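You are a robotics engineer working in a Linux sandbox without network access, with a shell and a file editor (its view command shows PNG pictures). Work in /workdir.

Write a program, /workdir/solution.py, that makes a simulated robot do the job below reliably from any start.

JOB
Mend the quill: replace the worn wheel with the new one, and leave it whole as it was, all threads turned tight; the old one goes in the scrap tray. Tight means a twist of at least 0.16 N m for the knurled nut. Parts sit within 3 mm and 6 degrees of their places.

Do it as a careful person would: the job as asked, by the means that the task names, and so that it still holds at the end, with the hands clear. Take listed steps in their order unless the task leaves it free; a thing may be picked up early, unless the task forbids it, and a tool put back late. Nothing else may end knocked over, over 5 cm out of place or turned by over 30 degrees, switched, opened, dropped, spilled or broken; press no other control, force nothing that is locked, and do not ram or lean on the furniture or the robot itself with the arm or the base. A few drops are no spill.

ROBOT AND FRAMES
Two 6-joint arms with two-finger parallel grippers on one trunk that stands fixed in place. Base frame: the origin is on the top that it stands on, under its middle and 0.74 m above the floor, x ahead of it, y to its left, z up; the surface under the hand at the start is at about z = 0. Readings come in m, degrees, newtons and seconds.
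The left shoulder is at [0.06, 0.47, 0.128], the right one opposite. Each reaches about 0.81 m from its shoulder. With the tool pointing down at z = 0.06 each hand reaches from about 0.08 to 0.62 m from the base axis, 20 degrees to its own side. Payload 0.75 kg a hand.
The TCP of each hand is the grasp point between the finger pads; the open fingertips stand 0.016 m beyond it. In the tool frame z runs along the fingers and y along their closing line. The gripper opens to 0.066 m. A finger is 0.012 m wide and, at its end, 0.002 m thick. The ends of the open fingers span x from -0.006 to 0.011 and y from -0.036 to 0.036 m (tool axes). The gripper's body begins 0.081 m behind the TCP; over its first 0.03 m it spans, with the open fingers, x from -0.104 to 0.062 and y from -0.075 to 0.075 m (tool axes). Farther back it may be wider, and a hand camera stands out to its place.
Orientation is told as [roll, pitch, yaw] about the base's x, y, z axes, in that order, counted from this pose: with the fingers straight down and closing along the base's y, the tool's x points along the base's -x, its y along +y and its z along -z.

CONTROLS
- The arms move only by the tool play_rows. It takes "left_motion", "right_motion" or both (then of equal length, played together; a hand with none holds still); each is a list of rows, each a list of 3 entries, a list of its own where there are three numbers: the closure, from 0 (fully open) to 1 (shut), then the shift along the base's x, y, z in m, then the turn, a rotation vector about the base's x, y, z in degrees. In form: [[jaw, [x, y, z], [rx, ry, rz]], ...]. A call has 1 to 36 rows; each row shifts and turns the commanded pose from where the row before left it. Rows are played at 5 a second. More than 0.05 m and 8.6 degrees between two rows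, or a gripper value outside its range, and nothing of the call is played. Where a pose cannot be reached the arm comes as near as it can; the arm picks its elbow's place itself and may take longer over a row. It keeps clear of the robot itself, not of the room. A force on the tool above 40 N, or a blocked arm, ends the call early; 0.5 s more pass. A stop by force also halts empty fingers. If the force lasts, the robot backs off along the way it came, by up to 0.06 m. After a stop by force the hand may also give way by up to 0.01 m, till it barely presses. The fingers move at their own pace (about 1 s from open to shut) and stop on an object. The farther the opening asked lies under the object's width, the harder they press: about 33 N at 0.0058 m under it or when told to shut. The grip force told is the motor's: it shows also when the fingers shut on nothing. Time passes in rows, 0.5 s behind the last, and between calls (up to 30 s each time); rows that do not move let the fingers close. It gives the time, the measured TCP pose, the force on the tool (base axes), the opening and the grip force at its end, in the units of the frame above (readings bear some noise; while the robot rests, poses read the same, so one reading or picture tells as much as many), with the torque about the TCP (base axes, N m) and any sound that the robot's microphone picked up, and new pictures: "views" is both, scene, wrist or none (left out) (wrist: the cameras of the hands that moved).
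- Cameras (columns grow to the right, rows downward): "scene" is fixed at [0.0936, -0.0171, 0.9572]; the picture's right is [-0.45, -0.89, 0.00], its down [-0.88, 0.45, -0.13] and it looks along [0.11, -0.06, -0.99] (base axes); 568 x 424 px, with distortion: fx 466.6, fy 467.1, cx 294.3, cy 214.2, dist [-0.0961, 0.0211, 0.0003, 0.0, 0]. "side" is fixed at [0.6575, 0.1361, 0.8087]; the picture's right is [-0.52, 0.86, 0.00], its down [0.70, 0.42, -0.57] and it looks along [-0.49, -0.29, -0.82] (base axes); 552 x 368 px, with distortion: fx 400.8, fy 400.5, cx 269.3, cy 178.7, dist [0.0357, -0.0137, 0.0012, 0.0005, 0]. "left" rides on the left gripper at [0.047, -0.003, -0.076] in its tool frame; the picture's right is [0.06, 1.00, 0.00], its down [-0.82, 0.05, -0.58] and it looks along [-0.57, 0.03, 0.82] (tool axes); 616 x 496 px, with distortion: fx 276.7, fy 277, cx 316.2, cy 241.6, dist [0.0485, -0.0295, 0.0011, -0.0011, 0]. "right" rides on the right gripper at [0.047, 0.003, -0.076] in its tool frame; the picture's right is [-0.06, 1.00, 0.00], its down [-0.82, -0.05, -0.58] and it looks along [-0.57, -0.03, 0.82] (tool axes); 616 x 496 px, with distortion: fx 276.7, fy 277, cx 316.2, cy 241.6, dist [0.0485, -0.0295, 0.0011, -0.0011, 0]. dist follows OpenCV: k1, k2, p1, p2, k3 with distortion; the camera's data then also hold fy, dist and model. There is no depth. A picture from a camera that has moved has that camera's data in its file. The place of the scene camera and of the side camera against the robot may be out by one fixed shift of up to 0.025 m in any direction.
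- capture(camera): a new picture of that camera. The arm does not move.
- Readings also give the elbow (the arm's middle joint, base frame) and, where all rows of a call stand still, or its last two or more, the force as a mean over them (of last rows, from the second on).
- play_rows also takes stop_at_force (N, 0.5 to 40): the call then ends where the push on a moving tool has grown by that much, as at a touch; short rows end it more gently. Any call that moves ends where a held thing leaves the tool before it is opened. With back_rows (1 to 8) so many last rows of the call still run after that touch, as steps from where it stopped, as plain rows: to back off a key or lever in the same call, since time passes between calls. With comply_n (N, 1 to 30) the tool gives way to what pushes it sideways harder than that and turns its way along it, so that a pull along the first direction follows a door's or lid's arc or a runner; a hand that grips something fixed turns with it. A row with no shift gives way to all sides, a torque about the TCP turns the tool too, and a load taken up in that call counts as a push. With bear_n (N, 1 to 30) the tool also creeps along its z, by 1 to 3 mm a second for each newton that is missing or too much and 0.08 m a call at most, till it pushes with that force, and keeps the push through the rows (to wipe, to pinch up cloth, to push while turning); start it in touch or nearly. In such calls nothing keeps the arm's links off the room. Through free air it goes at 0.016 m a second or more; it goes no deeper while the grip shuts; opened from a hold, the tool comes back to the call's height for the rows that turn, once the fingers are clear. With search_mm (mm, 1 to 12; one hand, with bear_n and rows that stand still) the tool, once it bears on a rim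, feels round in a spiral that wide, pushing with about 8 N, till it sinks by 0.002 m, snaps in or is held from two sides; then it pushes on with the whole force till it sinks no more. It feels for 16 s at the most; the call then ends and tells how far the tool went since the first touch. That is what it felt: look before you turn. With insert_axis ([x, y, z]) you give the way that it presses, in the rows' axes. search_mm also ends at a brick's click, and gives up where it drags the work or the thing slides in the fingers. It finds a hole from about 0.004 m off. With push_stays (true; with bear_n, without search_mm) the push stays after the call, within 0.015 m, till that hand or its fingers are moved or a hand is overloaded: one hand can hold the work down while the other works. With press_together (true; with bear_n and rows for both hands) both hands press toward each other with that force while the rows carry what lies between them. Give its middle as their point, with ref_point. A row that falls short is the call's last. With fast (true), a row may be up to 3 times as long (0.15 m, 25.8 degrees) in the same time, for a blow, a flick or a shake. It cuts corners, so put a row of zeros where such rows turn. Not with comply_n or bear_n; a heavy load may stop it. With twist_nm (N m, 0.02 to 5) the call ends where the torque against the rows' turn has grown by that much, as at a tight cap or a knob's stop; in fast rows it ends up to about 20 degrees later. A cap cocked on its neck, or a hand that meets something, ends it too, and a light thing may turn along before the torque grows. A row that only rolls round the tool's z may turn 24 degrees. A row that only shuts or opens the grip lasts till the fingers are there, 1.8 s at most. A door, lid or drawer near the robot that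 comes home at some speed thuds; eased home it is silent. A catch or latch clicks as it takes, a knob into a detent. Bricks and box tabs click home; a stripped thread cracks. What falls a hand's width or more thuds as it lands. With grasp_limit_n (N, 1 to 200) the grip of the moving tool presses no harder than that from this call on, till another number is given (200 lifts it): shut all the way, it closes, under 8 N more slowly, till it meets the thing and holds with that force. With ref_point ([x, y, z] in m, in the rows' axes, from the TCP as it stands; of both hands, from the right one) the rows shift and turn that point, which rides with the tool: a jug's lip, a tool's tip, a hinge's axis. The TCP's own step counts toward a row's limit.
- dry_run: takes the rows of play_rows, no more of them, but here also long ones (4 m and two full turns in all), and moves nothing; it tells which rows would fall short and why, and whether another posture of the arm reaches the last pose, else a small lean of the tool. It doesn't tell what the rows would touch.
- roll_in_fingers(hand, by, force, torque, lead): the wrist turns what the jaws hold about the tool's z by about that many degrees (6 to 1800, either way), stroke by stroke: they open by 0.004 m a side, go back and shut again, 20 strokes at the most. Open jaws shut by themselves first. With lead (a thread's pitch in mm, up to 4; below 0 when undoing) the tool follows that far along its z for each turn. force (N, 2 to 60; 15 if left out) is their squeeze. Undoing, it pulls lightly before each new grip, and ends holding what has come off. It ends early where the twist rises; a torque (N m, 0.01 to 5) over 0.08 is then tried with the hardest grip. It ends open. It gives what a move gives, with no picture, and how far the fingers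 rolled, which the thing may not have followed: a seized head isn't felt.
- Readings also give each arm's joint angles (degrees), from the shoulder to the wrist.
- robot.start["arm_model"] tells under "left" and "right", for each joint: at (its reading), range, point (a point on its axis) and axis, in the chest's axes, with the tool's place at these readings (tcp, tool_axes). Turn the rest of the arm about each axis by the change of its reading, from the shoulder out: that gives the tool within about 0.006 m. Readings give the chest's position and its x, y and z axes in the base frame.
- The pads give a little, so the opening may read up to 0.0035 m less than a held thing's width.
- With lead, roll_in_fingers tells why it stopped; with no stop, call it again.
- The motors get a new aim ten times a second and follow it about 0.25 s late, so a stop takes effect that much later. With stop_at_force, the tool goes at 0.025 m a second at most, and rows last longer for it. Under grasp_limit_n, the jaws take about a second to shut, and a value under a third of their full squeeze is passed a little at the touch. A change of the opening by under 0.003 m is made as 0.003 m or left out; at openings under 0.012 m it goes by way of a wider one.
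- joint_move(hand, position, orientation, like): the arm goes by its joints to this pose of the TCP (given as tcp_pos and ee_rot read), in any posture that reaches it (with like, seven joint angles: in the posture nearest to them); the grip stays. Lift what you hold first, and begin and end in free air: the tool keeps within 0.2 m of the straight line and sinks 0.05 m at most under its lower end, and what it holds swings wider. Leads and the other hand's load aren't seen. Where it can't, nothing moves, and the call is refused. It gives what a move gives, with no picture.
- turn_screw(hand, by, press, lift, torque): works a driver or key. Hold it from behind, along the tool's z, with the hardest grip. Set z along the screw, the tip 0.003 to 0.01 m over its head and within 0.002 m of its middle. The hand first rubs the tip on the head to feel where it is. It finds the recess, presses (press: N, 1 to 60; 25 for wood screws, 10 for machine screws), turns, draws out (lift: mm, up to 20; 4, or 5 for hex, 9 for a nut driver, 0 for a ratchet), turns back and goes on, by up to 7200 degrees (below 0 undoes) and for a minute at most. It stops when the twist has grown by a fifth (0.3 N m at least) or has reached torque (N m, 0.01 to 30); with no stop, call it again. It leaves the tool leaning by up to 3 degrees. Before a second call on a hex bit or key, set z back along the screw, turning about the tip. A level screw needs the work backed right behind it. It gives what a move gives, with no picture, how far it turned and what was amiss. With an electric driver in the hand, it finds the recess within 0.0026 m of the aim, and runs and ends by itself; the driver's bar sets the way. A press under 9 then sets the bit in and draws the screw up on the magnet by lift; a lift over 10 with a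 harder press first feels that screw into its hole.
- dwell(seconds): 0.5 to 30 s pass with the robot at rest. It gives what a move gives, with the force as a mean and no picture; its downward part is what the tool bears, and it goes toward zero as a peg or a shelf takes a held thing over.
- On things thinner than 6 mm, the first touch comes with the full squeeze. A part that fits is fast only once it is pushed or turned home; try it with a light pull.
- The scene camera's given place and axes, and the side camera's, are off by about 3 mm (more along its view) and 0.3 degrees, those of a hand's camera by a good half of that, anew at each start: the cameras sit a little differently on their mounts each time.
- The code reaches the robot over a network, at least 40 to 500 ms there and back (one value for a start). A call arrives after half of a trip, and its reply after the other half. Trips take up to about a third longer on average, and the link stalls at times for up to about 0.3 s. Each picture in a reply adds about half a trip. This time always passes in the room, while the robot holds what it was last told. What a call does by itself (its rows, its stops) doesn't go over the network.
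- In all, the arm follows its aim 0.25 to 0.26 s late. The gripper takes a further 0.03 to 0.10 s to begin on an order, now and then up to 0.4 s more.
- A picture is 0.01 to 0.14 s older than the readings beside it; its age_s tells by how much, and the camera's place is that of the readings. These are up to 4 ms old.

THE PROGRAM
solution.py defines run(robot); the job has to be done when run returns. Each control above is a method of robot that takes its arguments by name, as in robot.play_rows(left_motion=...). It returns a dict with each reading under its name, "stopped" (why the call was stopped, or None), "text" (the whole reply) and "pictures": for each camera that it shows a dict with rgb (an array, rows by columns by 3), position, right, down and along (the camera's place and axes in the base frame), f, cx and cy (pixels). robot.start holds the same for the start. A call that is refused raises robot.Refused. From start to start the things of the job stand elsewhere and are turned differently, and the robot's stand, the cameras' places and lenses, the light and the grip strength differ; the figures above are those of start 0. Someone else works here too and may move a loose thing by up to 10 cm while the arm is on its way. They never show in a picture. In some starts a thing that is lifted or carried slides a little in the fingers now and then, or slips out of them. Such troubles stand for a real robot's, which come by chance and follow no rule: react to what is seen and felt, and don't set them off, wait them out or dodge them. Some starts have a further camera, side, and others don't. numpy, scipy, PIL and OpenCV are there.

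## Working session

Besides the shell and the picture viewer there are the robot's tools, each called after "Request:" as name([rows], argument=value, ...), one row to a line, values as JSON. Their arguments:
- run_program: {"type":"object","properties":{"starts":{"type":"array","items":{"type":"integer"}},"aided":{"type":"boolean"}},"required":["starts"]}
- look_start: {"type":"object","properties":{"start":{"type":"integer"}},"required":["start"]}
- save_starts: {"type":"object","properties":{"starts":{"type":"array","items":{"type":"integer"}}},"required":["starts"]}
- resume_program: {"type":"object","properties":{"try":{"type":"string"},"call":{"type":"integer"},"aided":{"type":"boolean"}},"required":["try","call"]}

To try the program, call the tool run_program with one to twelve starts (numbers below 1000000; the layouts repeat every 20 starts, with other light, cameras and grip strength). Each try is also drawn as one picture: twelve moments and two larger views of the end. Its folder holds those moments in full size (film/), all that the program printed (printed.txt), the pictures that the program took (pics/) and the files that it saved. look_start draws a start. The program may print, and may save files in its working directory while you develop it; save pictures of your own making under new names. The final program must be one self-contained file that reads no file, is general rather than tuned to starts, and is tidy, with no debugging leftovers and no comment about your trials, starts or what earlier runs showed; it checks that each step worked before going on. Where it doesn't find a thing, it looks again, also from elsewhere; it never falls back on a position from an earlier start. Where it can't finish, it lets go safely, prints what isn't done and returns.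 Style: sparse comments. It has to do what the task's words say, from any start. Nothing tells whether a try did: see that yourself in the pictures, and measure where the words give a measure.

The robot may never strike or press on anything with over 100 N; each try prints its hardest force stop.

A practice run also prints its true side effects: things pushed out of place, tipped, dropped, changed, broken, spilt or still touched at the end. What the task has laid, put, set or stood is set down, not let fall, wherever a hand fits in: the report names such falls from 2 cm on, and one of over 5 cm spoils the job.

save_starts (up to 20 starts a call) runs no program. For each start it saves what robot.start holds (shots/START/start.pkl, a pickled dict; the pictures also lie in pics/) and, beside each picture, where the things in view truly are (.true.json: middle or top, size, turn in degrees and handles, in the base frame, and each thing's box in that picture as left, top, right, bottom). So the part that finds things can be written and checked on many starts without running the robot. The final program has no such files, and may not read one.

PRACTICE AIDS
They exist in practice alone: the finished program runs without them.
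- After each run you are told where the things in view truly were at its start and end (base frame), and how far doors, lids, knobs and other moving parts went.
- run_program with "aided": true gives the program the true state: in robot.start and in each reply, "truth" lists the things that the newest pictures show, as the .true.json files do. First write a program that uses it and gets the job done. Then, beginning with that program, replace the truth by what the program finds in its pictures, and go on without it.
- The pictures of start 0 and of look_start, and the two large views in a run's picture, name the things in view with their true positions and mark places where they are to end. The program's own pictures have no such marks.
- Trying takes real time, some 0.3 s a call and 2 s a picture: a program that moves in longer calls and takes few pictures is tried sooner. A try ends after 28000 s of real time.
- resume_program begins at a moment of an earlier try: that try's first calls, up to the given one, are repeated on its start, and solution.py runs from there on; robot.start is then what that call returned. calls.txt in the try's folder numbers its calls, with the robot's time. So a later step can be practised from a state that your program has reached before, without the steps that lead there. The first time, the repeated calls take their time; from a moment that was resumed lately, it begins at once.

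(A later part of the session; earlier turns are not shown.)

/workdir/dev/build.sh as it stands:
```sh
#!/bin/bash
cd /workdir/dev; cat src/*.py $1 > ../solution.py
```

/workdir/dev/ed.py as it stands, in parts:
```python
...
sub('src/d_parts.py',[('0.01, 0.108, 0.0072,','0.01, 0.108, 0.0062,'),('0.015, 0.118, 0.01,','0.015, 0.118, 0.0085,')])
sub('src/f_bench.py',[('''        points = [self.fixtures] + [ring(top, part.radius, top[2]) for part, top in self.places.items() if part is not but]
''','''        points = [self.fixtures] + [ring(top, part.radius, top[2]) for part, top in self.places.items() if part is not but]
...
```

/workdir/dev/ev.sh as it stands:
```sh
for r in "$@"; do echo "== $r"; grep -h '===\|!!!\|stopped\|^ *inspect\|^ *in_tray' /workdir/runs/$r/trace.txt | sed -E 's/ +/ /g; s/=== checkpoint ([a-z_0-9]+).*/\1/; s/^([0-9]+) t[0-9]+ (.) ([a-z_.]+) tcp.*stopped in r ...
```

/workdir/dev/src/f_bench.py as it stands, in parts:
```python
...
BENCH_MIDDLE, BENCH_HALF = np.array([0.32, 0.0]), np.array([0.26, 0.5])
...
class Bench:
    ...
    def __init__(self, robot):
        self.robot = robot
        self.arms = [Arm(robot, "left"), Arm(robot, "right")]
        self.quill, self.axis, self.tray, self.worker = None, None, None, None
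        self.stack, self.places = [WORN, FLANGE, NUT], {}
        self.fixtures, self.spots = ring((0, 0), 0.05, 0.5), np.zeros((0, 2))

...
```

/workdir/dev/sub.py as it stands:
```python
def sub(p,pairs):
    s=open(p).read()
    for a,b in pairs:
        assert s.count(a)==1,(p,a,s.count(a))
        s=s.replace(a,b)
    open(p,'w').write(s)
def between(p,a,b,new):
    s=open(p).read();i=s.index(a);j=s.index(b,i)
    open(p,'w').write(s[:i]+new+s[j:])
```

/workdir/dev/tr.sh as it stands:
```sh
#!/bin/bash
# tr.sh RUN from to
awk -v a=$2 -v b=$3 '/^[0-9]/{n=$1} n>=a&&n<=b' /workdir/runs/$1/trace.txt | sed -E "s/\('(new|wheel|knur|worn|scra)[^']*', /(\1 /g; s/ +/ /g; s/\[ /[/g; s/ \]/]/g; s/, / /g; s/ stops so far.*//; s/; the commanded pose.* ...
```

Request:
run_program(starts=[26,37,20,21,22,23,24,25,27,28,29,30], aided=true)

```text
start 26: the program crashed; ended at 0 s after 0 calls; force stops 0; side effects: none; picture: runs/015_start26/film.png
truly, at the start (base frame, m): new wheel middle [0.35, 0.365, 0.016], turned -67.0 degrees; wheel flange middle [0.315, 0.1, 0.113], turned -90.0 degrees; knurled nut middle [0.315, 0.1, 0.126], turned -90.0 degrees; worn wheel middle [0.315, 0.1, 0.092], turned -90.0 degrees; scrap tray top [0.385, -0.113, 0.004], turned -80.0 degrees; scrap tray middle [0.385, -0.113, 0.013], turned -80.0 degrees; leaflet middle [0.631, 0.055, 0.133], turned -91.0 degrees
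truly, at the end (base frame, m): new wheel middle [0.35, 0.365, 0.016], turned -67.0 degrees; wheel flange middle [0.315, 0.1, 0.113], turned -90.0 degrees; knurled nut middle [0.315, 0.1, 0.126], turned -90.0 degrees; worn wheel middle [0.315, 0.1, 0.092], turned -90.0 degrees; scrap tray top [0.385, -0.113, 0.004], turned -80.0 degrees; scrap tray middle [0.385, -0.113, 0.013], turned -80.0 degrees; leaflet middle [0.631, 0.055, 0.133], turned -91.0 degrees
Traceback (most recent call last):
  File "solution.py", line 1373, in run
    try:main(Rob(robot))
        ~~~~^^^^^^^^^^^^
  File "solution.py", line 1412, in main
    _run(robot)
    ~~~~^^^^^^^
  File "solution.py", line 1274, in run
    job.work()
    ~~~~~~~~^^
  File "solution.py", line 1236, in work
    self.survey()
    ~~~~~~~~~~~^^
  File "solution.py", line 740, in survey
    for view in self.views():
                ~~~~~~~~~~^^
  File "solution.py", line 729, in views
    self.park(arm)
    ~~~~~~~~~^^^^^
  File "solution.py", line 724, in park
    self.travel(arm, home)
    ~~~~~~~~~~~^^^^^^^^^^^
  File "solution.py", line 1315, in _w
    r=f(self,*a,**k);log('   ',name,show(self,a,r,pre));return r
  File "solution.py", line 704, in travel
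    start, end, obstacles = arm.posture(arm.pose), arm.posture(target), self.obstacles(but=part)
                                                                        ~~~~~~~~~~~~~~^^^^^^^^^^
  File "solution.py", line 678, in obstacles
    points += [ring(self.axis, part.radius, part.seat + part.height) for part in self.stack if part is not but]
               ~~~~^^^^^^^^^^^^^^^^^^^^^^^^^^^^^^^^^^^^^^^^^^^^^^^^^
  File "solution.py", line 663, in ring
    return circle(radius, z, "", count=24).points + np.r_[xy[:2], 0]
                                                          ~~^^^^
TypeError: 'NoneType' object is not subscriptable

start 37: the program crashed; ended at 0 s after 0 calls; force stops 0; side effects: none; picture: runs/015_start37/film.png
truly, at the start (base frame, m): new wheel middle [0.407, 0.365, 0.016], turned -35.0 degrees; wheel flange middle [0.315, 0.1, 0.113], turned -90.0 degrees; knurled nut middle [0.315, 0.1, 0.126], turned -90.0 degrees; worn wheel middle [0.315, 0.1, 0.092], turned -90.0 degrees; scrap tray top [0.256, -0.169, 0.004], turned -101.0 degrees; leaflet middle [0.616, 0.068, 0.133], turned -76.0 degrees; scrap tray middle [0.256, -0.169, 0.013], turned -101.0 degrees
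truly, at the end (base frame, m): new wheel middle [0.407, 0.365, 0.016], turned -35.0 degrees; wheel flange middle [0.315, 0.1, 0.113], turned -90.0 degrees; knurled nut middle [0.315, 0.1, 0.126], turned -90.0 degrees; worn wheel middle [0.315, 0.1, 0.092], turned -90.0 degrees; scrap tray top [0.256, -0.169, 0.004], turned -101.0 degrees; leaflet middle [0.616, 0.068, 0.133], turned -76.0 degrees; scrap tray middle [0.256, -0.169, 0.013], turned -101.0 degrees
Traceback (most recent call last):
  File "solution.py", line 1373, in run
    try:main(Rob(robot))
        ~~~~^^^^^^^^^^^^
  File "solution.py", line 1412, in main
    _run(robot)
    ~~~~^^^^^^^
  File "solution.py", line 1274, in run
    job.work()
    ~~~~~~~~^^
  File "solution.py", line 1236, in work
    self.survey()
    ~~~~~~~~~~~^^
  File "solution.py", line 740, in survey
    for view in self.views():
                ~~~~~~~~~~^^
  File "solution.py", line 729, in views
    self.park(arm)
    ~~~~~~~~~^^^^^
  File "solution.py", line 724, in park
    self.travel(arm, home)
    ~~~~~~~~~~~^^^^^^^^^^^
  File "solution.py", line 1315, in _w
    r=f(self,*a,**k);log('   ',name,show(self,a,r,pre));return r
  File "solution.py", line 704, in travel
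    start, end, obstacles = arm.posture(arm.pose), arm.posture(target), self.obstacles(but=part)
                                                                        ~~~~~~~~~~~~~~^^^^^^^^^^
  File "solution.py", line 678, in obstacles
    points += [ring(self.axis, part.radius, part.seat + part.height) for part in self.stack if part is not but]
               ~~~~^^^^^^^^^^^^^^^^^^^^^^^^^^^^^^^^^^^^^^^^^^^^^^^^^
  File "solution.py", line 663, in ring
    return circle(radius, z, "", count=24).points + np.r_[xy[:2], 0]
                                                          ~~^^^^
TypeError: 'NoneType' object is not subscriptable

start 20: the program crashed; ended at 0 s after 0 calls; force stops 0; side effects: none; picture: runs/015_start20/film.png
truly, at the start (base frame, m): new wheel middle [0.254, 0.09, 0.016], turned -34.0 degrees; wheel flange middle [0.265, -0.05, 0.113], turned -90.0 degrees; knurled nut middle [0.265, -0.05, 0.126], turned -90.0 degrees; worn wheel middle [0.265, -0.05, 0.092], turned -90.0 degrees; scrap tray top [0.228, -0.232, 0.004], turned -60.0 degrees; scrap tray middle [0.228, -0.232, 0.013], turned -60.0 degrees; leaflet middle [0.558, -0.137, 0.133], turned -103.0 degrees
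truly, at the end (base frame, m): new wheel middle [0.254, 0.09, 0.016], turned -34.0 degrees; wheel flange middle [0.265, -0.05, 0.113], turned -90.0 degrees; knurled nut middle [0.265, -0.05, 0.126], turned -90.0 degrees; worn wheel middle [0.265, -0.05, 0.092], turned -90.0 degrees; scrap tray top [0.228, -0.232, 0.004], turned -60.0 degrees; scrap tray middle [0.228, -0.232, 0.013], turned -60.0 degrees; leaflet middle [0.558, -0.137, 0.133], turned -103.0 degrees
Traceback (most recent call last):
  File "solution.py", line 1373, in run
    try:main(Rob(robot))
        ~~~~^^^^^^^^^^^^
  File "solution.py", line 1412, in main
    _run(robot)
    ~~~~^^^^^^^
  File "solution.py", line 1274, in run
    job.work()
    ~~~~~~~~^^
  File "solution.py", line 1236, in work
    self.survey()
    ~~~~~~~~~~~^^
  File "solution.py", line 740, in survey
    for view in self.views():
                ~~~~~~~~~~^^
  File "solution.py", line 729, in views
    self.park(arm)
    ~~~~~~~~~^^^^^
  File "solution.py", line 724, in park
    self.travel(arm, home)
    ~~~~~~~~~~~^^^^^^^^^^^
  File "solution.py", line 1315, in _w
    r=f(self,*a,**k);log('   ',name,show(self,a,r,pre));return r
  File "solution.py", line 704, in travel
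    start, end, obstacles = arm.posture(arm.pose), arm.posture(target), self.obstacles(but=part)
                                                                        ~~~~~~~~~~~~~~^^^^^^^^^^
  File "solution.py", line 678, in obstacles
    points += [ring(self.axis, part.radius, part.seat + part.height) for part in self.stack if part is not but]
               ~~~~^^^^^^^^^^^^^^^^^^^^^^^^^^^^^^^^^^^^^^^^^^^^^^^^^
  File "solution.py", line 663, in ring
    return circle(radius, z, "", count=24).points + np.r_[xy[:2], 0]
                                                          ~~^^^^
TypeError: 'NoneType' object is not subscriptable

start 21: the program crashed; ended at 0 s after 0 calls; force stops 0; side effects: none; picture: runs/015_start21/film.png
truly, at the start (base frame, m): new wheel middle [0.397, 0.139, 0.016], turned 11.0 degrees; wheel flange middle [0.265, 0.1, 0.113], turned -90.0 degrees; knurled nut middle [0.265, 0.1, 0.126], turned -90.0 degrees; worn wheel middle [0.265, 0.1, 0.092], turned -90.0 degrees; scrap tray top [0.337, -0.171, 0.004], turned -100.0 degrees; scrap tray middle [0.337, -0.171, 0.013], turned -100.0 degrees; leaflet middle [0.59, 0.011, 0.133], turned -97.0 degrees
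truly, at the end (base frame, m): new wheel middle [0.397, 0.139, 0.016], turned 11.0 degrees; wheel flange middle [0.265, 0.1, 0.113], turned -90.0 degrees; knurled nut middle [0.265, 0.1, 0.126], turned -90.0 degrees; worn wheel middle [0.265, 0.1, 0.092], turned -90.0 degrees; scrap tray top [0.337, -0.171, 0.004], turned -100.0 degrees; scrap tray middle [0.337, -0.171, 0.013], turned -100.0 degrees; leaflet middle [0.59, 0.011, 0.133], turned -97.0 degrees
Traceback (most recent call last):
  File "solution.py", line 1373, in run
    try:main(Rob(robot))
        ~~~~^^^^^^^^^^^^
  File "solution.py", line 1412, in main
    _run(robot)
    ~~~~^^^^^^^
  File "solution.py", line 1274, in run
    job.work()
    ~~~~~~~~^^
  File "solution.py", line 1236, in work
    self.survey()
    ~~~~~~~~~~~^^
  File "solution.py", line 740, in survey
    for view in self.views():
                ~~~~~~~~~~^^
  File "solution.py", line 729, in views
    self.park(arm)
    ~~~~~~~~~^^^^^
  File "solution.py", line 724, in park
    self.travel(arm, home)
    ~~~~~~~~~~~^^^^^^^^^^^
  File "solution.py", line 1315, in _w
    r=f(self,*a,**k);log('   ',name,show(self,a,r,pre));return r
  File "solution.py", line 704, in travel
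    start, end, obstacles = arm.posture(arm.pose), arm.posture(target), self.obstacles(but=part)
                                                                        ~~~~~~~~~~~~~~^^^^^^^^^^
  File "solution.py", line 678, in obstacles
    points += [ring(self.axis, part.radius, part.seat + part.height) for part in self.stack if part is not but]
               ~~~~^^^^^^^^^^^^^^^^^^^^^^^^^^^^^^^^^^^^^^^^^^^^^^^^^
  File "solution.py", line 663, in ring
    return circle(radius, z, "", count=24).points + np.r_[xy[:2], 0]
                                                          ~~^^^^
TypeError: 'NoneType' object is not subscriptable

start 22: the program crashed; ended at 0 s after 0 calls; force stops 0; side effects: none; picture: runs/015_start22/film.png
truly, at the start (base frame, m): new wheel middle [0.298, 0.144, 0.016], turned -136.0 degrees; wheel flange middle [0.315, 0.05, 0.113], turned -90.0 degrees; knurled nut middle [0.315, 0.05, 0.126], turned -90.0 degrees; worn wheel middle [0.315, 0.05, 0.092], turned -90.0 degrees; scrap tray top [0.291, -0.139, 0.004], turned -87.0 degrees; scrap tray middle [0.291, -0.139, 0.013], turned -87.0 degrees; leaflet middle [0.547, -0.008, 0.133], turned -80.0 degrees
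truly, at the end (base frame, m): new wheel middle [0.298, 0.144, 0.016], turned -136.0 degrees; wheel flange middle [0.315, 0.05, 0.113], turned -90.0 degrees; knurled nut middle [0.315, 0.05, 0.126], turned -90.0 degrees; worn wheel middle [0.315, 0.05, 0.092], turned -90.0 degrees; scrap tray top [0.291, -0.139, 0.004], turned -87.0 degrees; scrap tray middle [0.291, -0.139, 0.013], turned -87.0 degrees; leaflet middle [0.547, -0.008, 0.133], turned -80.0 degrees
Traceback (most recent call last):
  File "solution.py", line 1373, in run
    try:main(Rob(robot))
        ~~~~^^^^^^^^^^^^
  File "solution.py", line 1412, in main
    _run(robot)
    ~~~~^^^^^^^
  File "solution.py", line 1274, in run
    job.work()
    ~~~~~~~~^^
  File "solution.py", line 1236, in work
    self.survey()
    ~~~~~~~~~~~^^
  File "solution.py", line 740, in survey
    for view in self.views():
                ~~~~~~~~~~^^
  File "solution.py", line 729, in views
    self.park(arm)
    ~~~~~~~~~^^^^^
  File "solution.py", line 724, in park
    self.travel(arm, home)
    ~~~~~~~~~~~^^^^^^^^^^^
  File "solution.py", line 1315, in _w
    r=f(self,*a,**k);log('   ',name,show(self,a,r,pre));return r
  File "solution.py", line 704, in travel
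    start, end, obstacles = arm.posture(arm.pose), arm.posture(target), self.obstacles(but=part)
                                                                        ~~~~~~~~~~~~~~^^^^^^^^^^
  File "solution.py", line 678, in obstacles
    points += [ring(self.axis, part.radius, part.seat + part.height) for part in self.stack if part is not but]
               ~~~~^^^^^^^^^^^^^^^^^^^^^^^^^^^^^^^^^^^^^^^^^^^^^^^^^
  File "solution.py", line 663, in ring
    return circle(radius, z, "", count=24).points + np.r_[xy[:2], 0]
                                                          ~~^^^^
TypeError: 'NoneType' object is not subscriptable

start 23: the program crashed; ended at 0 s after 0 calls; force stops 0; side effects: none; picture: runs/015_start23/film.png
truly, at the start (base frame, m): new wheel middle [0.381, 0.127, 0.016], turned -167.0 degrees; wheel flange middle [0.265, 0.05, 0.113], turned -90.0 degrees; knurled nut middle [0.265, 0.05, 0.126], turned -90.0 degrees; worn wheel middle [0.265, 0.05, 0.092], turned -90.0 degrees; scrap tray top [0.3, -0.25, 0.004], turned -105.0 degrees; leaflet middle [0.567, 0.132, 0.133], turned -83.0 degrees; scrap tray middle [0.3, -0.25, 0.013], turned -105.0 degrees
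truly, at the end (base frame, m): new wheel middle [0.381, 0.127, 0.016], turned -167.0 degrees; wheel flange middle [0.265, 0.05, 0.113], turned -90.0 degrees; knurled nut middle [0.265, 0.05, 0.126], turned -90.0 degrees; worn wheel middle [0.265, 0.05, 0.092], turned -90.0 degrees; scrap tray top [0.3, -0.25, 0.004], turned -105.0 degrees; leaflet middle [0.567, 0.132, 0.133], turned -83.0 degrees; scrap tray middle [0.3, -0.25, 0.013], turned -105.0 degrees
Traceback (most recent call last):
  File "solution.py", line 1373, in run
    try:main(Rob(robot))
        ~~~~^^^^^^^^^^^^
  File "solution.py", line 1412, in main
    _run(robot)
    ~~~~^^^^^^^
  File "solution.py", line 1274, in run
    job.work()
    ~~~~~~~~^^
  File "solution.py", line 1236, in work
    self.survey()
    ~~~~~~~~~~~^^
  File "solution.py", line 740, in survey
    for view in self.views():
                ~~~~~~~~~~^^
  File "solution.py", line 729, in views
    self.park(arm)
    ~~~~~~~~~^^^^^
  File "solution.py", line 724, in park
    self.travel(arm, home)
    ~~~~~~~~~~~^^^^^^^^^^^
  File "solution.py", line 1315, in _w
    r=f(self,*a,**k);log('   ',name,show(self,a,r,pre));return r
  File "solution.py", line 704, in travel
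    start, end, obstacles = arm.posture(arm.pose), arm.posture(target), self.obstacles(but=part)
                                                                        ~~~~~~~~~~~~~~^^^^^^^^^^
  File "solution.py", line 678, in obstacles
    points += [ring(self.axis, part.radius, part.seat + part.height) for part in self.stack if part is not but]
               ~~~~^^^^^^^^^^^^^^^^^^^^^^^^^^^^^^^^^^^^^^^^^^^^^^^^^
  File "solution.py", line 663, in ring
    return circle(radius, z, "", count=24).points + np.r_[xy[:2], 0]
                                                          ~~^^^^
TypeError: 'NoneType' object is not subscriptable

start 24: the program crashed; ended at 0 s after 0 calls; force stops 0; side effects: none; picture: runs/015_start24/film.png
truly, at the start (base frame, m): new wheel middle [0.368, 0.286, 0.016], turned 178.0 degrees; wheel flange middle [0.315, 0.05, 0.113], turned -90.0 degrees; knurled nut middle [0.315, 0.05, 0.126], turned -90.0 degrees; worn wheel middle [0.315, 0.05, 0.092], turned -90.0 degrees; scrap tray top [0.305, -0.183, 0.004], turned -126.0 degrees; scrap tray middle [0.305, -0.183, 0.013], turned -126.0 degrees; leaflet middle [0.563, -0.033, 0.133], turned -102.0 degrees
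truly, at the end (base frame, m): new wheel middle [0.368, 0.286, 0.016], turned 178.0 degrees; wheel flange middle [0.315, 0.05, 0.113], turned -90.0 degrees; knurled nut middle [0.315, 0.05, 0.126], turned -90.0 degrees; worn wheel middle [0.315, 0.05, 0.092], turned -90.0 degrees; scrap tray top [0.305, -0.183, 0.004], turned -126.0 degrees; scrap tray middle [0.305, -0.183, 0.013], turned -126.0 degrees; leaflet middle [0.563, -0.033, 0.133], turned -102.0 degrees
Traceback (most recent call last):
  File "solution.py", line 1373, in run
    try:main(Rob(robot))
        ~~~~^^^^^^^^^^^^
  File "solution.py", line 1412, in main
    _run(robot)
    ~~~~^^^^^^^
  File "solution.py", line 1274, in run
    job.work()
    ~~~~~~~~^^
  File "solution.py", line 1236, in work
    self.survey()
    ~~~~~~~~~~~^^
  File "solution.py", line 740, in survey
    for view in self.views():
                ~~~~~~~~~~^^
  File "solution.py", line 729, in views
    self.park(arm)
    ~~~~~~~~~^^^^^
  File "solution.py", line 724, in park
    self.travel(arm, home)
    ~~~~~~~~~~~^^^^^^^^^^^
  File "solution.py", line 1315, in _w
    r=f(self,*a,**k);log('   ',name,show(self,a,r,pre));return r
  File "solution.py", line 704, in travel
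    start, end, obstacles = arm.posture(arm.pose), arm.posture(target), self.obstacles(but=part)
                                                                        ~~~~~~~~~~~~~~^^^^^^^^^^
  File "solution.py", line 678, in obstacles
    points += [ring(self.axis, part.radius, part.seat + part.height) for part in self.stack if part is not but]
               ~~~~^^^^^^^^^^^^^^^^^^^^^^^^^^^^^^^^^^^^^^^^^^^^^^^^^
  File "solution.py", line 663, in ring
    return circle(radius, z, "", count=24).points + np.r_[xy[:2], 0]
                                                          ~~^^^^
TypeError: 'NoneType' object is not subscriptable

start 25: the program crashed; ended at 0 s after 0 calls; force stops 0; side effects: none; picture: runs/015_start25/film.png
truly, at the start (base frame, m): new wheel middle [0.361, 0.223, 0.016], turned 133.0 degrees; wheel flange middle [0.315, 0.05, 0.113], turned -90.0 degrees; knurled nut middle [0.315, 0.05, 0.126], turned -90.0 degrees; worn wheel middle [0.315, 0.05, 0.092], turned -90.0 degrees; scrap tray top [0.233, -0.161, 0.004], turned -100.0 degrees; scrap tray middle [0.233, -0.161, 0.013], turned -100.0 degrees; leaflet middle [0.611, 0.047, 0.133], turned -96.0 degrees
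truly, at the end (base frame, m): new wheel middle [0.361, 0.223, 0.016], turned 133.0 degrees; wheel flange middle [0.315, 0.05, 0.113], turned -90.0 degrees; knurled nut middle [0.315, 0.05, 0.126], turned -90.0 degrees; worn wheel middle [0.315, 0.05, 0.092], turned -90.0 degrees; scrap tray top [0.233, -0.161, 0.004], turned -100.0 degrees; scrap tray middle [0.233, -0.161, 0.013], turned -100.0 degrees; leaflet middle [0.611, 0.047, 0.133], turned -96.0 degrees
Traceback (most recent call last):
  File "solution.py", line 1373, in run
    try:main(Rob(robot))
        ~~~~^^^^^^^^^^^^
  File "solution.py", line 1412, in main
    _run(robot)
    ~~~~^^^^^^^
  File "solution.py", line 1274, in run
    job.work()
    ~~~~~~~~^^
  File "solution.py", line 1236, in work
    self.survey()
    ~~~~~~~~~~~^^
  File "solution.py", line 740, in survey
    for view in self.views():
                ~~~~~~~~~~^^
  File "solution.py", line 729, in views
    self.park(arm)
    ~~~~~~~~~^^^^^
  File "solution.py", line 724, in park
    self.travel(arm, home)
    ~~~~~~~~~~~^^^^^^^^^^^
  File "solution.py", line 1315, in _w
    r=f(self,*a,**k);log('   ',name,show(self,a,r,pre));return r
  File "solution.py", line 704, in travel
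    start, end, obstacles = arm.posture(arm.pose), arm.posture(target), self.obstacles(but=part)
                                                                        ~~~~~~~~~~~~~~^^^^^^^^^^
  File "solution.py", line 678, in obstacles
    points += [ring(self.axis, part.radius, part.seat + part.height) for part in self.stack if part is not but]
               ~~~~^^^^^^^^^^^^^^^^^^^^^^^^^^^^^^^^^^^^^^^^^^^^^^^^^
  File "solution.py", line 663, in ring
    return circle(radius, z, "", count=24).points + np.r_[xy[:2], 0]
                                                          ~~^^^^
TypeError: 'NoneType' object is not subscriptable

start 27: the program crashed; ended at 0 s after 0 calls; force stops 0; side effects: none; picture: runs/015_start27/film.png
truly, at the start (base frame, m): new wheel middle [0.316, 0.301, 0.016], turned -105.0 degrees; wheel flange middle [0.315, 0.05, 0.113], turned -90.0 degrees; knurled nut middle [0.315, 0.05, 0.126], turned -90.0 degrees; worn wheel middle [0.315, 0.05, 0.092], turned -90.0 degrees; scrap tray top [0.306, -0.21, 0.004], turned -71.0 degrees; scrap tray middle [0.306, -0.21, 0.013], turned -71.0 degrees; leaflet middle [0.614, -0.044, 0.133], turned -80.0 degrees
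truly, at the end (base frame, m): new wheel middle [0.316, 0.301, 0.016], turned -105.0 degrees; wheel flange middle [0.315, 0.05, 0.113], turned -90.0 degrees; knurled nut middle [0.315, 0.05, 0.126], turned -90.0 degrees; worn wheel middle [0.315, 0.05, 0.092], turned -90.0 degrees; scrap tray top [0.306, -0.21, 0.004], turned -71.0 degrees; scrap tray middle [0.306, -0.21, 0.013], turned -71.0 degrees; leaflet middle [0.614, -0.044, 0.133], turned -80.0 degrees
Traceback (most recent call last):
  File "solution.py", line 1373, in run
    try:main(Rob(robot))
        ~~~~^^^^^^^^^^^^
  File "solution.py", line 1412, in main
    _run(robot)
    ~~~~^^^^^^^
  File "solution.py", line 1274, in run
    job.work()
    ~~~~~~~~^^
  File "solution.py", line 1236, in work
    self.survey()
    ~~~~~~~~~~~^^
  File "solution.py", line 740, in survey
    for view in self.views():
                ~~~~~~~~~~^^
  File "solution.py", line 729, in views
    self.park(arm)
    ~~~~~~~~~^^^^^
  File "solution.py", line 724, in park
    self.travel(arm, home)
    ~~~~~~~~~~~^^^^^^^^^^^
  File "solution.py", line 1315, in _w
    r=f(self,*a,**k);log('   ',name,show(self,a,r,pre));return r
  File "solution.py", line 704, in travel
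    start, end, obstacles = arm.posture(arm.pose), arm.posture(target), self.obstacles(but=part)
                                                                        ~~~~~~~~~~~~~~^^^^^^^^^^
  File "solution.py", line 678, in obstacles
    points += [ring(self.axis, part.radius, part.seat + part.height) for part in self.stack if part is not but]
               ~~~~^^^^^^^^^^^^^^^^^^^^^^^^^^^^^^^^^^^^^^^^^^^^^^^^^
  File "solution.py", line 663, in ring
    return circle(radius, z, "", count=24).points + np.r_[xy[:2], 0]
                                                          ~~^^^^
TypeError: 'NoneType' object is not subscriptable

start 28: the program crashed; ended at 0 s after 0 calls; force stops 0; side effects: none; picture: runs/015_start28/film.png
truly, at the start (base frame, m): new wheel middle [0.399, 0.175, 0.016], turned 129.0 degrees; wheel flange middle [0.265, 0.1, 0.113], turned -90.0 degrees; knurled nut middle [0.265, 0.1, 0.126], turned -90.0 degrees; worn wheel middle [0.265, 0.1, 0.092], turned -90.0 degrees; scrap tray top [0.346, -0.15, 0.004], turned -64.0 degrees; scrap tray middle [0.346, -0.15, 0.013], turned -64.0 degrees; leaflet middle [0.576, 0.024, 0.133], turned -91.0 degrees
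truly, at the end (base frame, m): new wheel middle [0.399, 0.175, 0.016], turned 129.0 degrees; wheel flange middle [0.265, 0.1, 0.113], turned -90.0 degrees; knurled nut middle [0.265, 0.1, 0.126], turned -90.0 degrees; worn wheel middle [0.265, 0.1, 0.092], turned -90.0 degrees; scrap tray top [0.346, -0.15, 0.004], turned -64.0 degrees; scrap tray middle [0.346, -0.15, 0.013], turned -64.0 degrees; leaflet middle [0.576, 0.024, 0.133], turned -91.0 degrees
Traceback (most recent call last):
  File "solution.py", line 1373, in run
    try:main(Rob(robot))
        ~~~~^^^^^^^^^^^^
  File "solution.py", line 1412, in main
    _run(robot)
    ~~~~^^^^^^^
  File "solution.py", line 1274, in run
    job.work()
    ~~~~~~~~^^
  File "solution.py", line 1236, in work
    self.survey()
    ~~~~~~~~~~~^^
  File "solution.py", line 740, in survey
    for view in self.views():
                ~~~~~~~~~~^^
  File "solution.py", line 729, in views
    self.park(arm)
    ~~~~~~~~~^^^^^
  File "solution.py", line 724, in park
    self.travel(arm, home)
    ~~~~~~~~~~~^^^^^^^^^^^
  File "solution.py", line 1315, in _w
    r=f(self,*a,**k);log('   ',name,show(self,a,r,pre));return r
  File "solution.py", line 704, in travel
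    start, end, obstacles = arm.posture(arm.pose), arm.posture(target), self.obstacles(but=part)
                                                                        ~~~~~~~~~~~~~~^^^^^^^^^^
  File "solution.py", line 678, in obstacles
    points += [ring(self.axis, part.radius, part.seat + part.height) for part in self.stack if part is not but]
               ~~~~^^^^^^^^^^^^^^^^^^^^^^^^^^^^^^^^^^^^^^^^^^^^^^^^^
  File "solution.py", line 663, in ring
    return circle(radius, z, "", count=24).points + np.r_[xy[:2], 0]
                                                          ~~^^^^
TypeError: 'NoneType' object is not subscriptable

start 29: the program crashed; ended at 0 s after 0 calls; force stops 0; side effects: none; picture: runs/015_start29/film.png
truly, at the start (base frame, m): new wheel middle [0.291, 0.24, 0.016], turned -19.0 degrees; wheel flange middle [0.265, 0.0, 0.113], turned -90.0 degrees; knurled nut middle [0.265, 0.0, 0.126], turned -90.0 degrees; worn wheel middle [0.265, 0.0, 0.092], turned -90.0 degrees; scrap tray top [0.268, -0.289, 0.004], turned -78.0 degrees; leaflet middle [0.533, -0.136, 0.133], turned -94.0 degrees; scrap tray middle [0.268, -0.289, 0.013], turned -78.0 degrees
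truly, at the end (base frame, m): new wheel middle [0.291, 0.24, 0.016], turned -19.0 degrees; wheel flange middle [0.265, 0.0, 0.113], turned -90.0 degrees; knurled nut middle [0.265, 0.0, 0.126], turned -90.0 degrees; worn wheel middle [0.265, 0.0, 0.092], turned -90.0 degrees; scrap tray top [0.268, -0.289, 0.004], turned -78.0 degrees; leaflet middle [0.533, -0.136, 0.133], turned -94.0 degrees; scrap tray middle [0.268, -0.289, 0.013], turned -78.0 degrees
Traceback (most recent call last):
  File "solution.py", line 1373, in run
    try:main(Rob(robot))
        ~~~~^^^^^^^^^^^^
  File "solution.py", line 1412, in main
    _run(robot)
    ~~~~^^^^^^^
  File "solution.py", line 1274, in run
    job.work()
    ~~~~~~~~^^
  File "solution.py", line 1236, in work
    self.survey()
    ~~~~~~~~~~~^^
  File "solution.py", line 740, in survey
    for view in self.views():
                ~~~~~~~~~~^^
  File "solution.py", line 729, in views
    self.park(arm)
    ~~~~~~~~~^^^^^
  File "solution.py", line 724, in park
    self.travel(arm, home)
    ~~~~~~~~~~~^^^^^^^^^^^
  File "solution.py", line 1315, in _w
    r=f(self,*a,**k);log('   ',name,show(self,a,r,pre));return r
  File "solution.py", line 704, in travel
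    start, end, obstacles = arm.posture(arm.pose), arm.posture(target), self.obstacles(but=part)
                                                                        ~~~~~~~~~~~~~~^^^^^^^^^^
  File "solution.py", line 678, in obstacles
    points += [ring(self.axis, part.radius, part.seat + part.height) for part in self.stack if part is not but]
               ~~~~^^^^^^^^^^^^^^^^^^^^^^^^^^^^^^^^^^^^^^^^^^^^^^^^^
  File "solution.py", line 663, in ring
    return circle(radius, z, "", count=24).points + np.r_[xy[:2], 0]
                                                          ~~^^^^
TypeError: 'NoneType' object is not subscriptable

start 30: the program crashed; ended at 0 s after 0 calls; force stops 0; side effects: none; picture: runs/015_start30/film.png
truly, at the start (base frame, m): new wheel middle [0.248, 0.239, 0.016], turned 79.0 degrees; wheel flange middle [0.265, 0.1, 0.113], turned -90.0 degrees; knurled nut middle [0.265, 0.1, 0.126], turned -90.0 degrees; worn wheel middle [0.265, 0.1, 0.092], turned -90.0 degrees; scrap tray top [0.163, -0.08, 0.004], turned -71.0 degrees; leaflet middle [0.509, 0.166, 0.133], turned -86.0 degrees
truly, at the end (base frame, m): new wheel middle [0.248, 0.239, 0.016], turned 79.0 degrees; wheel flange middle [0.265, 0.1, 0.113], turned -90.0 degrees; knurled nut middle [0.265, 0.1, 0.126], turned -90.0 degrees; worn wheel middle [0.265, 0.1, 0.092], turned -90.0 degrees; scrap tray top [0.163, -0.08, 0.004], turned -71.0 degrees; leaflet middle [0.509, 0.166, 0.133], turned -86.0 degrees
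Traceback (most recent call last):
  File "solution.py", line 1373, in run
    try:main(Rob(robot))
        ~~~~^^^^^^^^^^^^
  File "solution.py", line 1412, in main
    _run(robot)
    ~~~~^^^^^^^
  File "solution.py", line 1274, in run
    job.work()
    ~~~~~~~~^^
  File "solution.py", line 1236, in work
    self.survey()
    ~~~~~~~~~~~^^
  File "solution.py", line 740, in survey
    for view in self.views():
                ~~~~~~~~~~^^
  File "solution.py", line 729, in views
    self.park(arm)
    ~~~~~~~~~^^^^^
  File "solution.py", line 724, in park
    self.travel(arm, home)
    ~~~~~~~~~~~^^^^^^^^^^^
  File "solution.py", line 1315, in _w
    r=f(self,*a,**k);log('   ',name,show(self,a,r,pre));return r
  File "solution.py", line 704, in travel
    start, end, obstacles = arm.posture(arm.pose), arm.posture(target), self.obstacles(but=part)
                                                                        ~~~~~~~~~~~~~~^^^^^^^^^^
  File "solution.py", line 678, in obstacles
    points += [ring(self.axis, part.radius, part.seat + part.height) for part in self.stack if part is not but]
               ~~~~^^^^^^^^^^^^^^^^^^^^^^^^^^^^^^^^^^^^^^^^^^^^^^^^^
  File "solution.py", line 663, in ring
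    return circle(radius, z, "", count=24).points + np.r_[xy[:2], 0]
                                                          ~~^^^^
TypeError: 'NoneType' object is not subscriptable
```

```bash
cd /workdir/dev && python - <<'E'
from sub import *
sub('src/f_bench.py',[("self.quill, self.axis, self.tray, self.worker = None, None, None, None","self.quill, self.axis, self.tray, self.worker = None, BENCH_MIDDLE, None, None")])
E
rm -rf ../runs/015_*; ./build.sh "tracer.py chaos.py"
```

```text
(no output)
```

Request:
run_program(starts=[26], aided=true)

```text
start 26: the program ran to its end; ended at 614 s after 420 calls; force stops 0; side effects: qw worn was dropped, not set down; picture: runs/016_start26/film.png
truly, at the start (base frame, m): new wheel middle [0.35, 0.365, 0.016], turned -67.0 degrees; wheel flange middle [0.315, 0.1, 0.113], turned -90.0 degrees; knurled nut middle [0.315, 0.1, 0.126], turned -90.0 degrees; worn wheel middle [0.315, 0.1, 0.092], turned -90.0 degrees; scrap tray top [0.385, -0.113, 0.004], turned -80.0 degrees; scrap tray middle [0.385, -0.113, 0.013], turned -80.0 degrees; leaflet middle [0.631, 0.055, 0.133], turned -91.0 degrees
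truly, at the end (base frame, m): new wheel middle [0.315, 0.1, 0.092], turned -126.0 degrees; wheel flange middle [0.315, 0.1, 0.113], turned -92.0 degrees; knurled nut middle [0.315, 0.1, 0.126], turned 137.0 degrees; worn wheel middle [0.361, -0.153, 0.02], turned 35.0 degrees; scrap tray top [0.384, -0.132, 0.004], turned -75.0 degrees; dust mask middle [0.67, 0.59, 0.032], turned -65.0 degrees; tape measure middle [0.69, -0.37, 0.033], turned -120.0 degrees; scrap tray middle [0.384, -0.132, 0.013], turned -75.0 degrees
Trying again: the worn wheel slipped out of the fingers
Trying again: the new wheel slipped out of the fingers
The quill is mended and the worn wheel is in the scrap tray.
```

```bash
cd /workdir && grep -h "LAND\|target" runs/016_start26/trace.txt; bash dev/ev.sh 016_start26; n=$(grep -B3 -m1 "^DROP" runs/016_start26/trace.txt | grep -o "^[0-9]*" | tail -1); dev/tr.sh 016_start26 $((n-24)) $((n+6)) 160 | grep -v "truth\|learn\|sight True"
```

```text
target ['new wheel', 'worn wheel']
LAND worn wheel scrap.travel.move [ 0.013 -0.124  0.166] -> [(array([ 0.046, -0.253,  0.02 ]), 0, [0.004, 0.036])] call 182
LAND new wheel fit_on.slide_on.travel.move [0.015 0.085 0.159] -> [(array([0.022, 0.147, 0.016]), 0, [0.0, 0.032])] call 210
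== 016_start26
remove_nut_3|i:nut -0.0011|remove_fla_109|i:flange -0.0002|remove_wor_138|i:worn wheel -0.0006|scrap_wor_174|!!! Trying again: the worn wheel slipped out of the fingers|recover_wor_177|i:worn wheel None|scrap_wor_182|tray True 0.8344|fit_on_new_183|slide_on_new_201|!!! Trying again: the new wheel slipped out of the fingers|recover_new_204|i:new wheel None|fit_on_new_210|slide_on_new_228|i:new wheel -0.0006|fit_on_fla_266|slide_on_fla_278|i:flange -0.0007|fit_on_nut_298|slide_on_nut_311|screw_down_nut_331|i:nut 0.0097|STOP 402 screw_down.roll_to the torque grew by the am|i:nut -0.0011|!!! The quill is mended and the worn wheel is in the scrap tray.|
153 t231 r engage.calibrate.sight.look tcp [-44. -97.5 198.] yaw 65 tilt [11.9 25.7] F [-4.2 -9.2 -2.6] Tz 0.0 op 0.066 0.1 
154 t232 r engage.calibrate.travel.move tcp [-35.5 -71.7 167.4] yaw 65 tilt [12. 25.8] F [-5.1 -11.8 -2.3] Tz 0.02 op 0.066 0.1 
 travel miss [-2.05 -0.59 -2.57 -0.09 0.23 -0.11]
155 t233 r engage.calibrate.sight.look tcp [-35.4 -71. 167.5] yaw 65 tilt [12.1 25.9] F [-5. -11.5 -0.8] Tz 0.0 op 0.066 0.1 
156 t234 r remove.strip.grip tcp [-35.4 -70.1 166.9] yaw 65 tilt [12.1 26.] F [-3.6 -10.4 -1.6] Tz 0.01 op 0.066 0.0 
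157 t236 r remove.strip.travel.move tcp [-1.1 -3.2 177.9] yaw 65 tilt [12.5 25.7] F [-8.4 -17.3 -5.4] Tz 0.0 op 0.066 0.1 
 travel miss [0.4 -0.05 -2.11 -0.2 -0.24 -0.21]
158 t237 r remove.strip.move tcp [-1.2 -3.2 138.7] yaw 65 tilt [12.1 25.8] F [2. 5. 5.1] Tz 0.02 op 0.066 0.0 
159 t238 r remove.strip.look tcp [-1. -3.3 137.7] yaw 65 tilt [12.1 25.8] F [2. 3.9 4.8] Tz -0.02 op 0.066 0.0 
 fit worn wheel moved [0.21 -1.82 0.12 -0. -0. -0.] share 0.79
160 t239 r strip.take.come_round.settle tcp [-1.6 -5.2 132.5] yaw 65 tilt [12.1 25.3] F [5.9 11. 3.2] Tz 0.02 op 0.066 0.1 
161 t240 r take.come_round.lower.move tcp [-2.2 -4.1 129.4] yaw 65 tilt [12. 25.8] F [7.8 17.4 1.3] Tz 0.02 op 0.066 0.1 
162 t242 r take.come_round.lower.move tcp [-1.9 -5.7 120.9] yaw 65 tilt [12.2 25.6] F [8.7 18.7 1.1] Tz 0.01 op 0.066 0.0 
163 t243 r take.come_round.lower.move tcp [-1.5 -7.3 111.8] yaw 65 tilt [12.1 25.8] F [2.5 4.2 2.5] Tz -0.01 op 0.066 0.0 
164 t244 r take.come_round.lower.move tcp [-0.6 -5.5 111.] yaw 65 tilt [12.4 26.4] F [-3.6 -7.5 1.3] Tz 0.03 op 0.066 0.1 
165 t245 r take.come_round.lower.move tcp [-1.5 -5.1 106.7] yaw 65 tilt [12.3 26.] F [-7.2 -17.4 -3.1] Tz 0.05 op 0.066 0.1 
 lower left -0.5
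166 t246 r strip.take.close_on.relax tcp [-1.4 -4.4 108.5] yaw 65 tilt [12.4 26.1] F [-1.6 -2.4 0.6] Tz 0.01 op 0.066 0.2 
167 t247 r strip.take.close_on.grip tcp [-1.7 -4.2 108.7] yaw 65 tilt [12.2 26.1] F [1.5 5.1 3.3] Tz 0.04 op 0.0552 33.2 
168 t248 r remove.strip.draw_off.move tcp [-1.4 -4. 115.3] yaw 65 tilt [12.2 25.8] foot [-0.2 -1.5 82.7] ax [0.1 0.3] F [-6.8 -15.1 -8.4] Tz -0.04 op 0.0552 33.
169 t250 r remove.strip.draw_off.move tcp [-1.5 -4. 120.4] yaw 65 tilt [12.1 25.7] foot [-0.4 -1.6 87.7] ax [0.2 0.5] F [-5.2 -13. -9.6] Tz -0.02 op 0.0552 33.2
170 t251 r remove.strip.draw_off.move tcp [-1.3 -3.9 126.] yaw 65 tilt [12.1 25.5] foot [-0.2 -1.6 93.3] ax [0.3 0.6] F [-2.2 -4.7 -8.7] Tz 0.0 op 0.0552 32.7 
171 t252 r remove.strip.draw_off.move tcp [-1. -4. 130.1] yaw 65 tilt [11.9 25.5] foot [-0. -1.7 97.5] ax [0.5 0.6] F [-0.1 0.7 -8.6] Tz -0.01 op 0.0552 32.4 
172 t253 r remove.strip.draw_off.move tcp [-1.1 -4.1 140.4] yaw 65 tilt [12. 25.7] foot [0.1 -1.7 107.8] ax [0.1 0.5] F [-1.9 -5.9 -12.6] Tz -0.05 op 0.0552 32.
173 t255 r remove.strip.draw_off.move tcp [1.1 1. 170.9] yaw 65 tilt [13.3 28.3] foot [3. 5.1 138.5] ax [-1.2 -2.6] F [-0.3 -2. -9.] Tz 0.02 op 0.0552 32.9 
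174 t256 r remove.strip.draw_off.move tcp [-1.2 -1.9 193.2] yaw 65 tilt [12.9 27.5] foot [0.4 1.7 160.7] ax [-0.7 -1.7] F [-6. -14.9 -7.9] Tz 0.01 op 0.0552 32.
=== checkpoint scrap_wor_174 call 174
 stance [46. 30.]
175 t258 r scrap.travel.move tcp [12.5 -122.8 166.] yaw 56 tilt [16.8 25.4] F [6.7 12.6 0.7] Tz 0.01 op 0.0603 0.0 
176 t260 r scrap.travel.move.grip tcp [13.2 -124.1 165.6] yaw 56 tilt [17.1 25.2] F [4.3 9.2 -0.1] Tz 0.0 op 0.0 26.5 
177 capture
DROP worn wheel scrap.travel.move [0.013 -0.124 0.166]
!!! Trying again: the worn wheel slipped out of the fingers
=== checkpoint recover_wor_177 call 177
178 t264 r engage.park.travel.move tcp [64.4 -590.9 262.3] yaw 0 tilt [1.2 0.3] F [-9.4 1.3 -7.] Tz -0.03 op 0.0 26.7 
 travel miss [2.3 2.52 12.26 0.3 -1.19 0.4]
179 t268 l check.inspect.travel.move tcp [4.2 0.2 179.] yaw -56 tilt [0. 0.3] F [-7.6 11.5 -4.4] Tz 0.02 op 0.066 0.1 
 travel miss [4.17 0.17 -0.98 0.33 -0.03 0.28]
180 t269 l check.inspect.sight.look tcp [4.8 -0.7 179.] yaw -56 tilt [0.1 0.2] F [-7.4 11.6 -4.9] Tz 0.01 op 0.066 0.0 
 fit worn wheel moved [-0.07 0.09 43.77 0. -0. -0.] share 0.06
 inspect worn wheel None
181 t273 l views.park.travel.move tcp [56.6 394.7 252.7] yaw -0 tilt [0.1 -0.2] F [-7.5 -1.1 -4.2] Tz 0.0 op 0.066 0.1 
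 travel miss [-5.48 1.12 2.73 -0.16 -0.05 -0.22]
182 capture
LAND worn wheel scrap.travel.move [0.013 -0.124 0.166] -> [(array([0.046 -0.253 0.02]) 0 [0.004 0.036])] call 182
=== checkpoint scrap_wor_182 call 182
183 capture
 in_tray True [(0.8344374 array([0.3735 -0.158]))]
=== checkpoint fit_on_new_183 call 183
 stance [-21. 0.]
```

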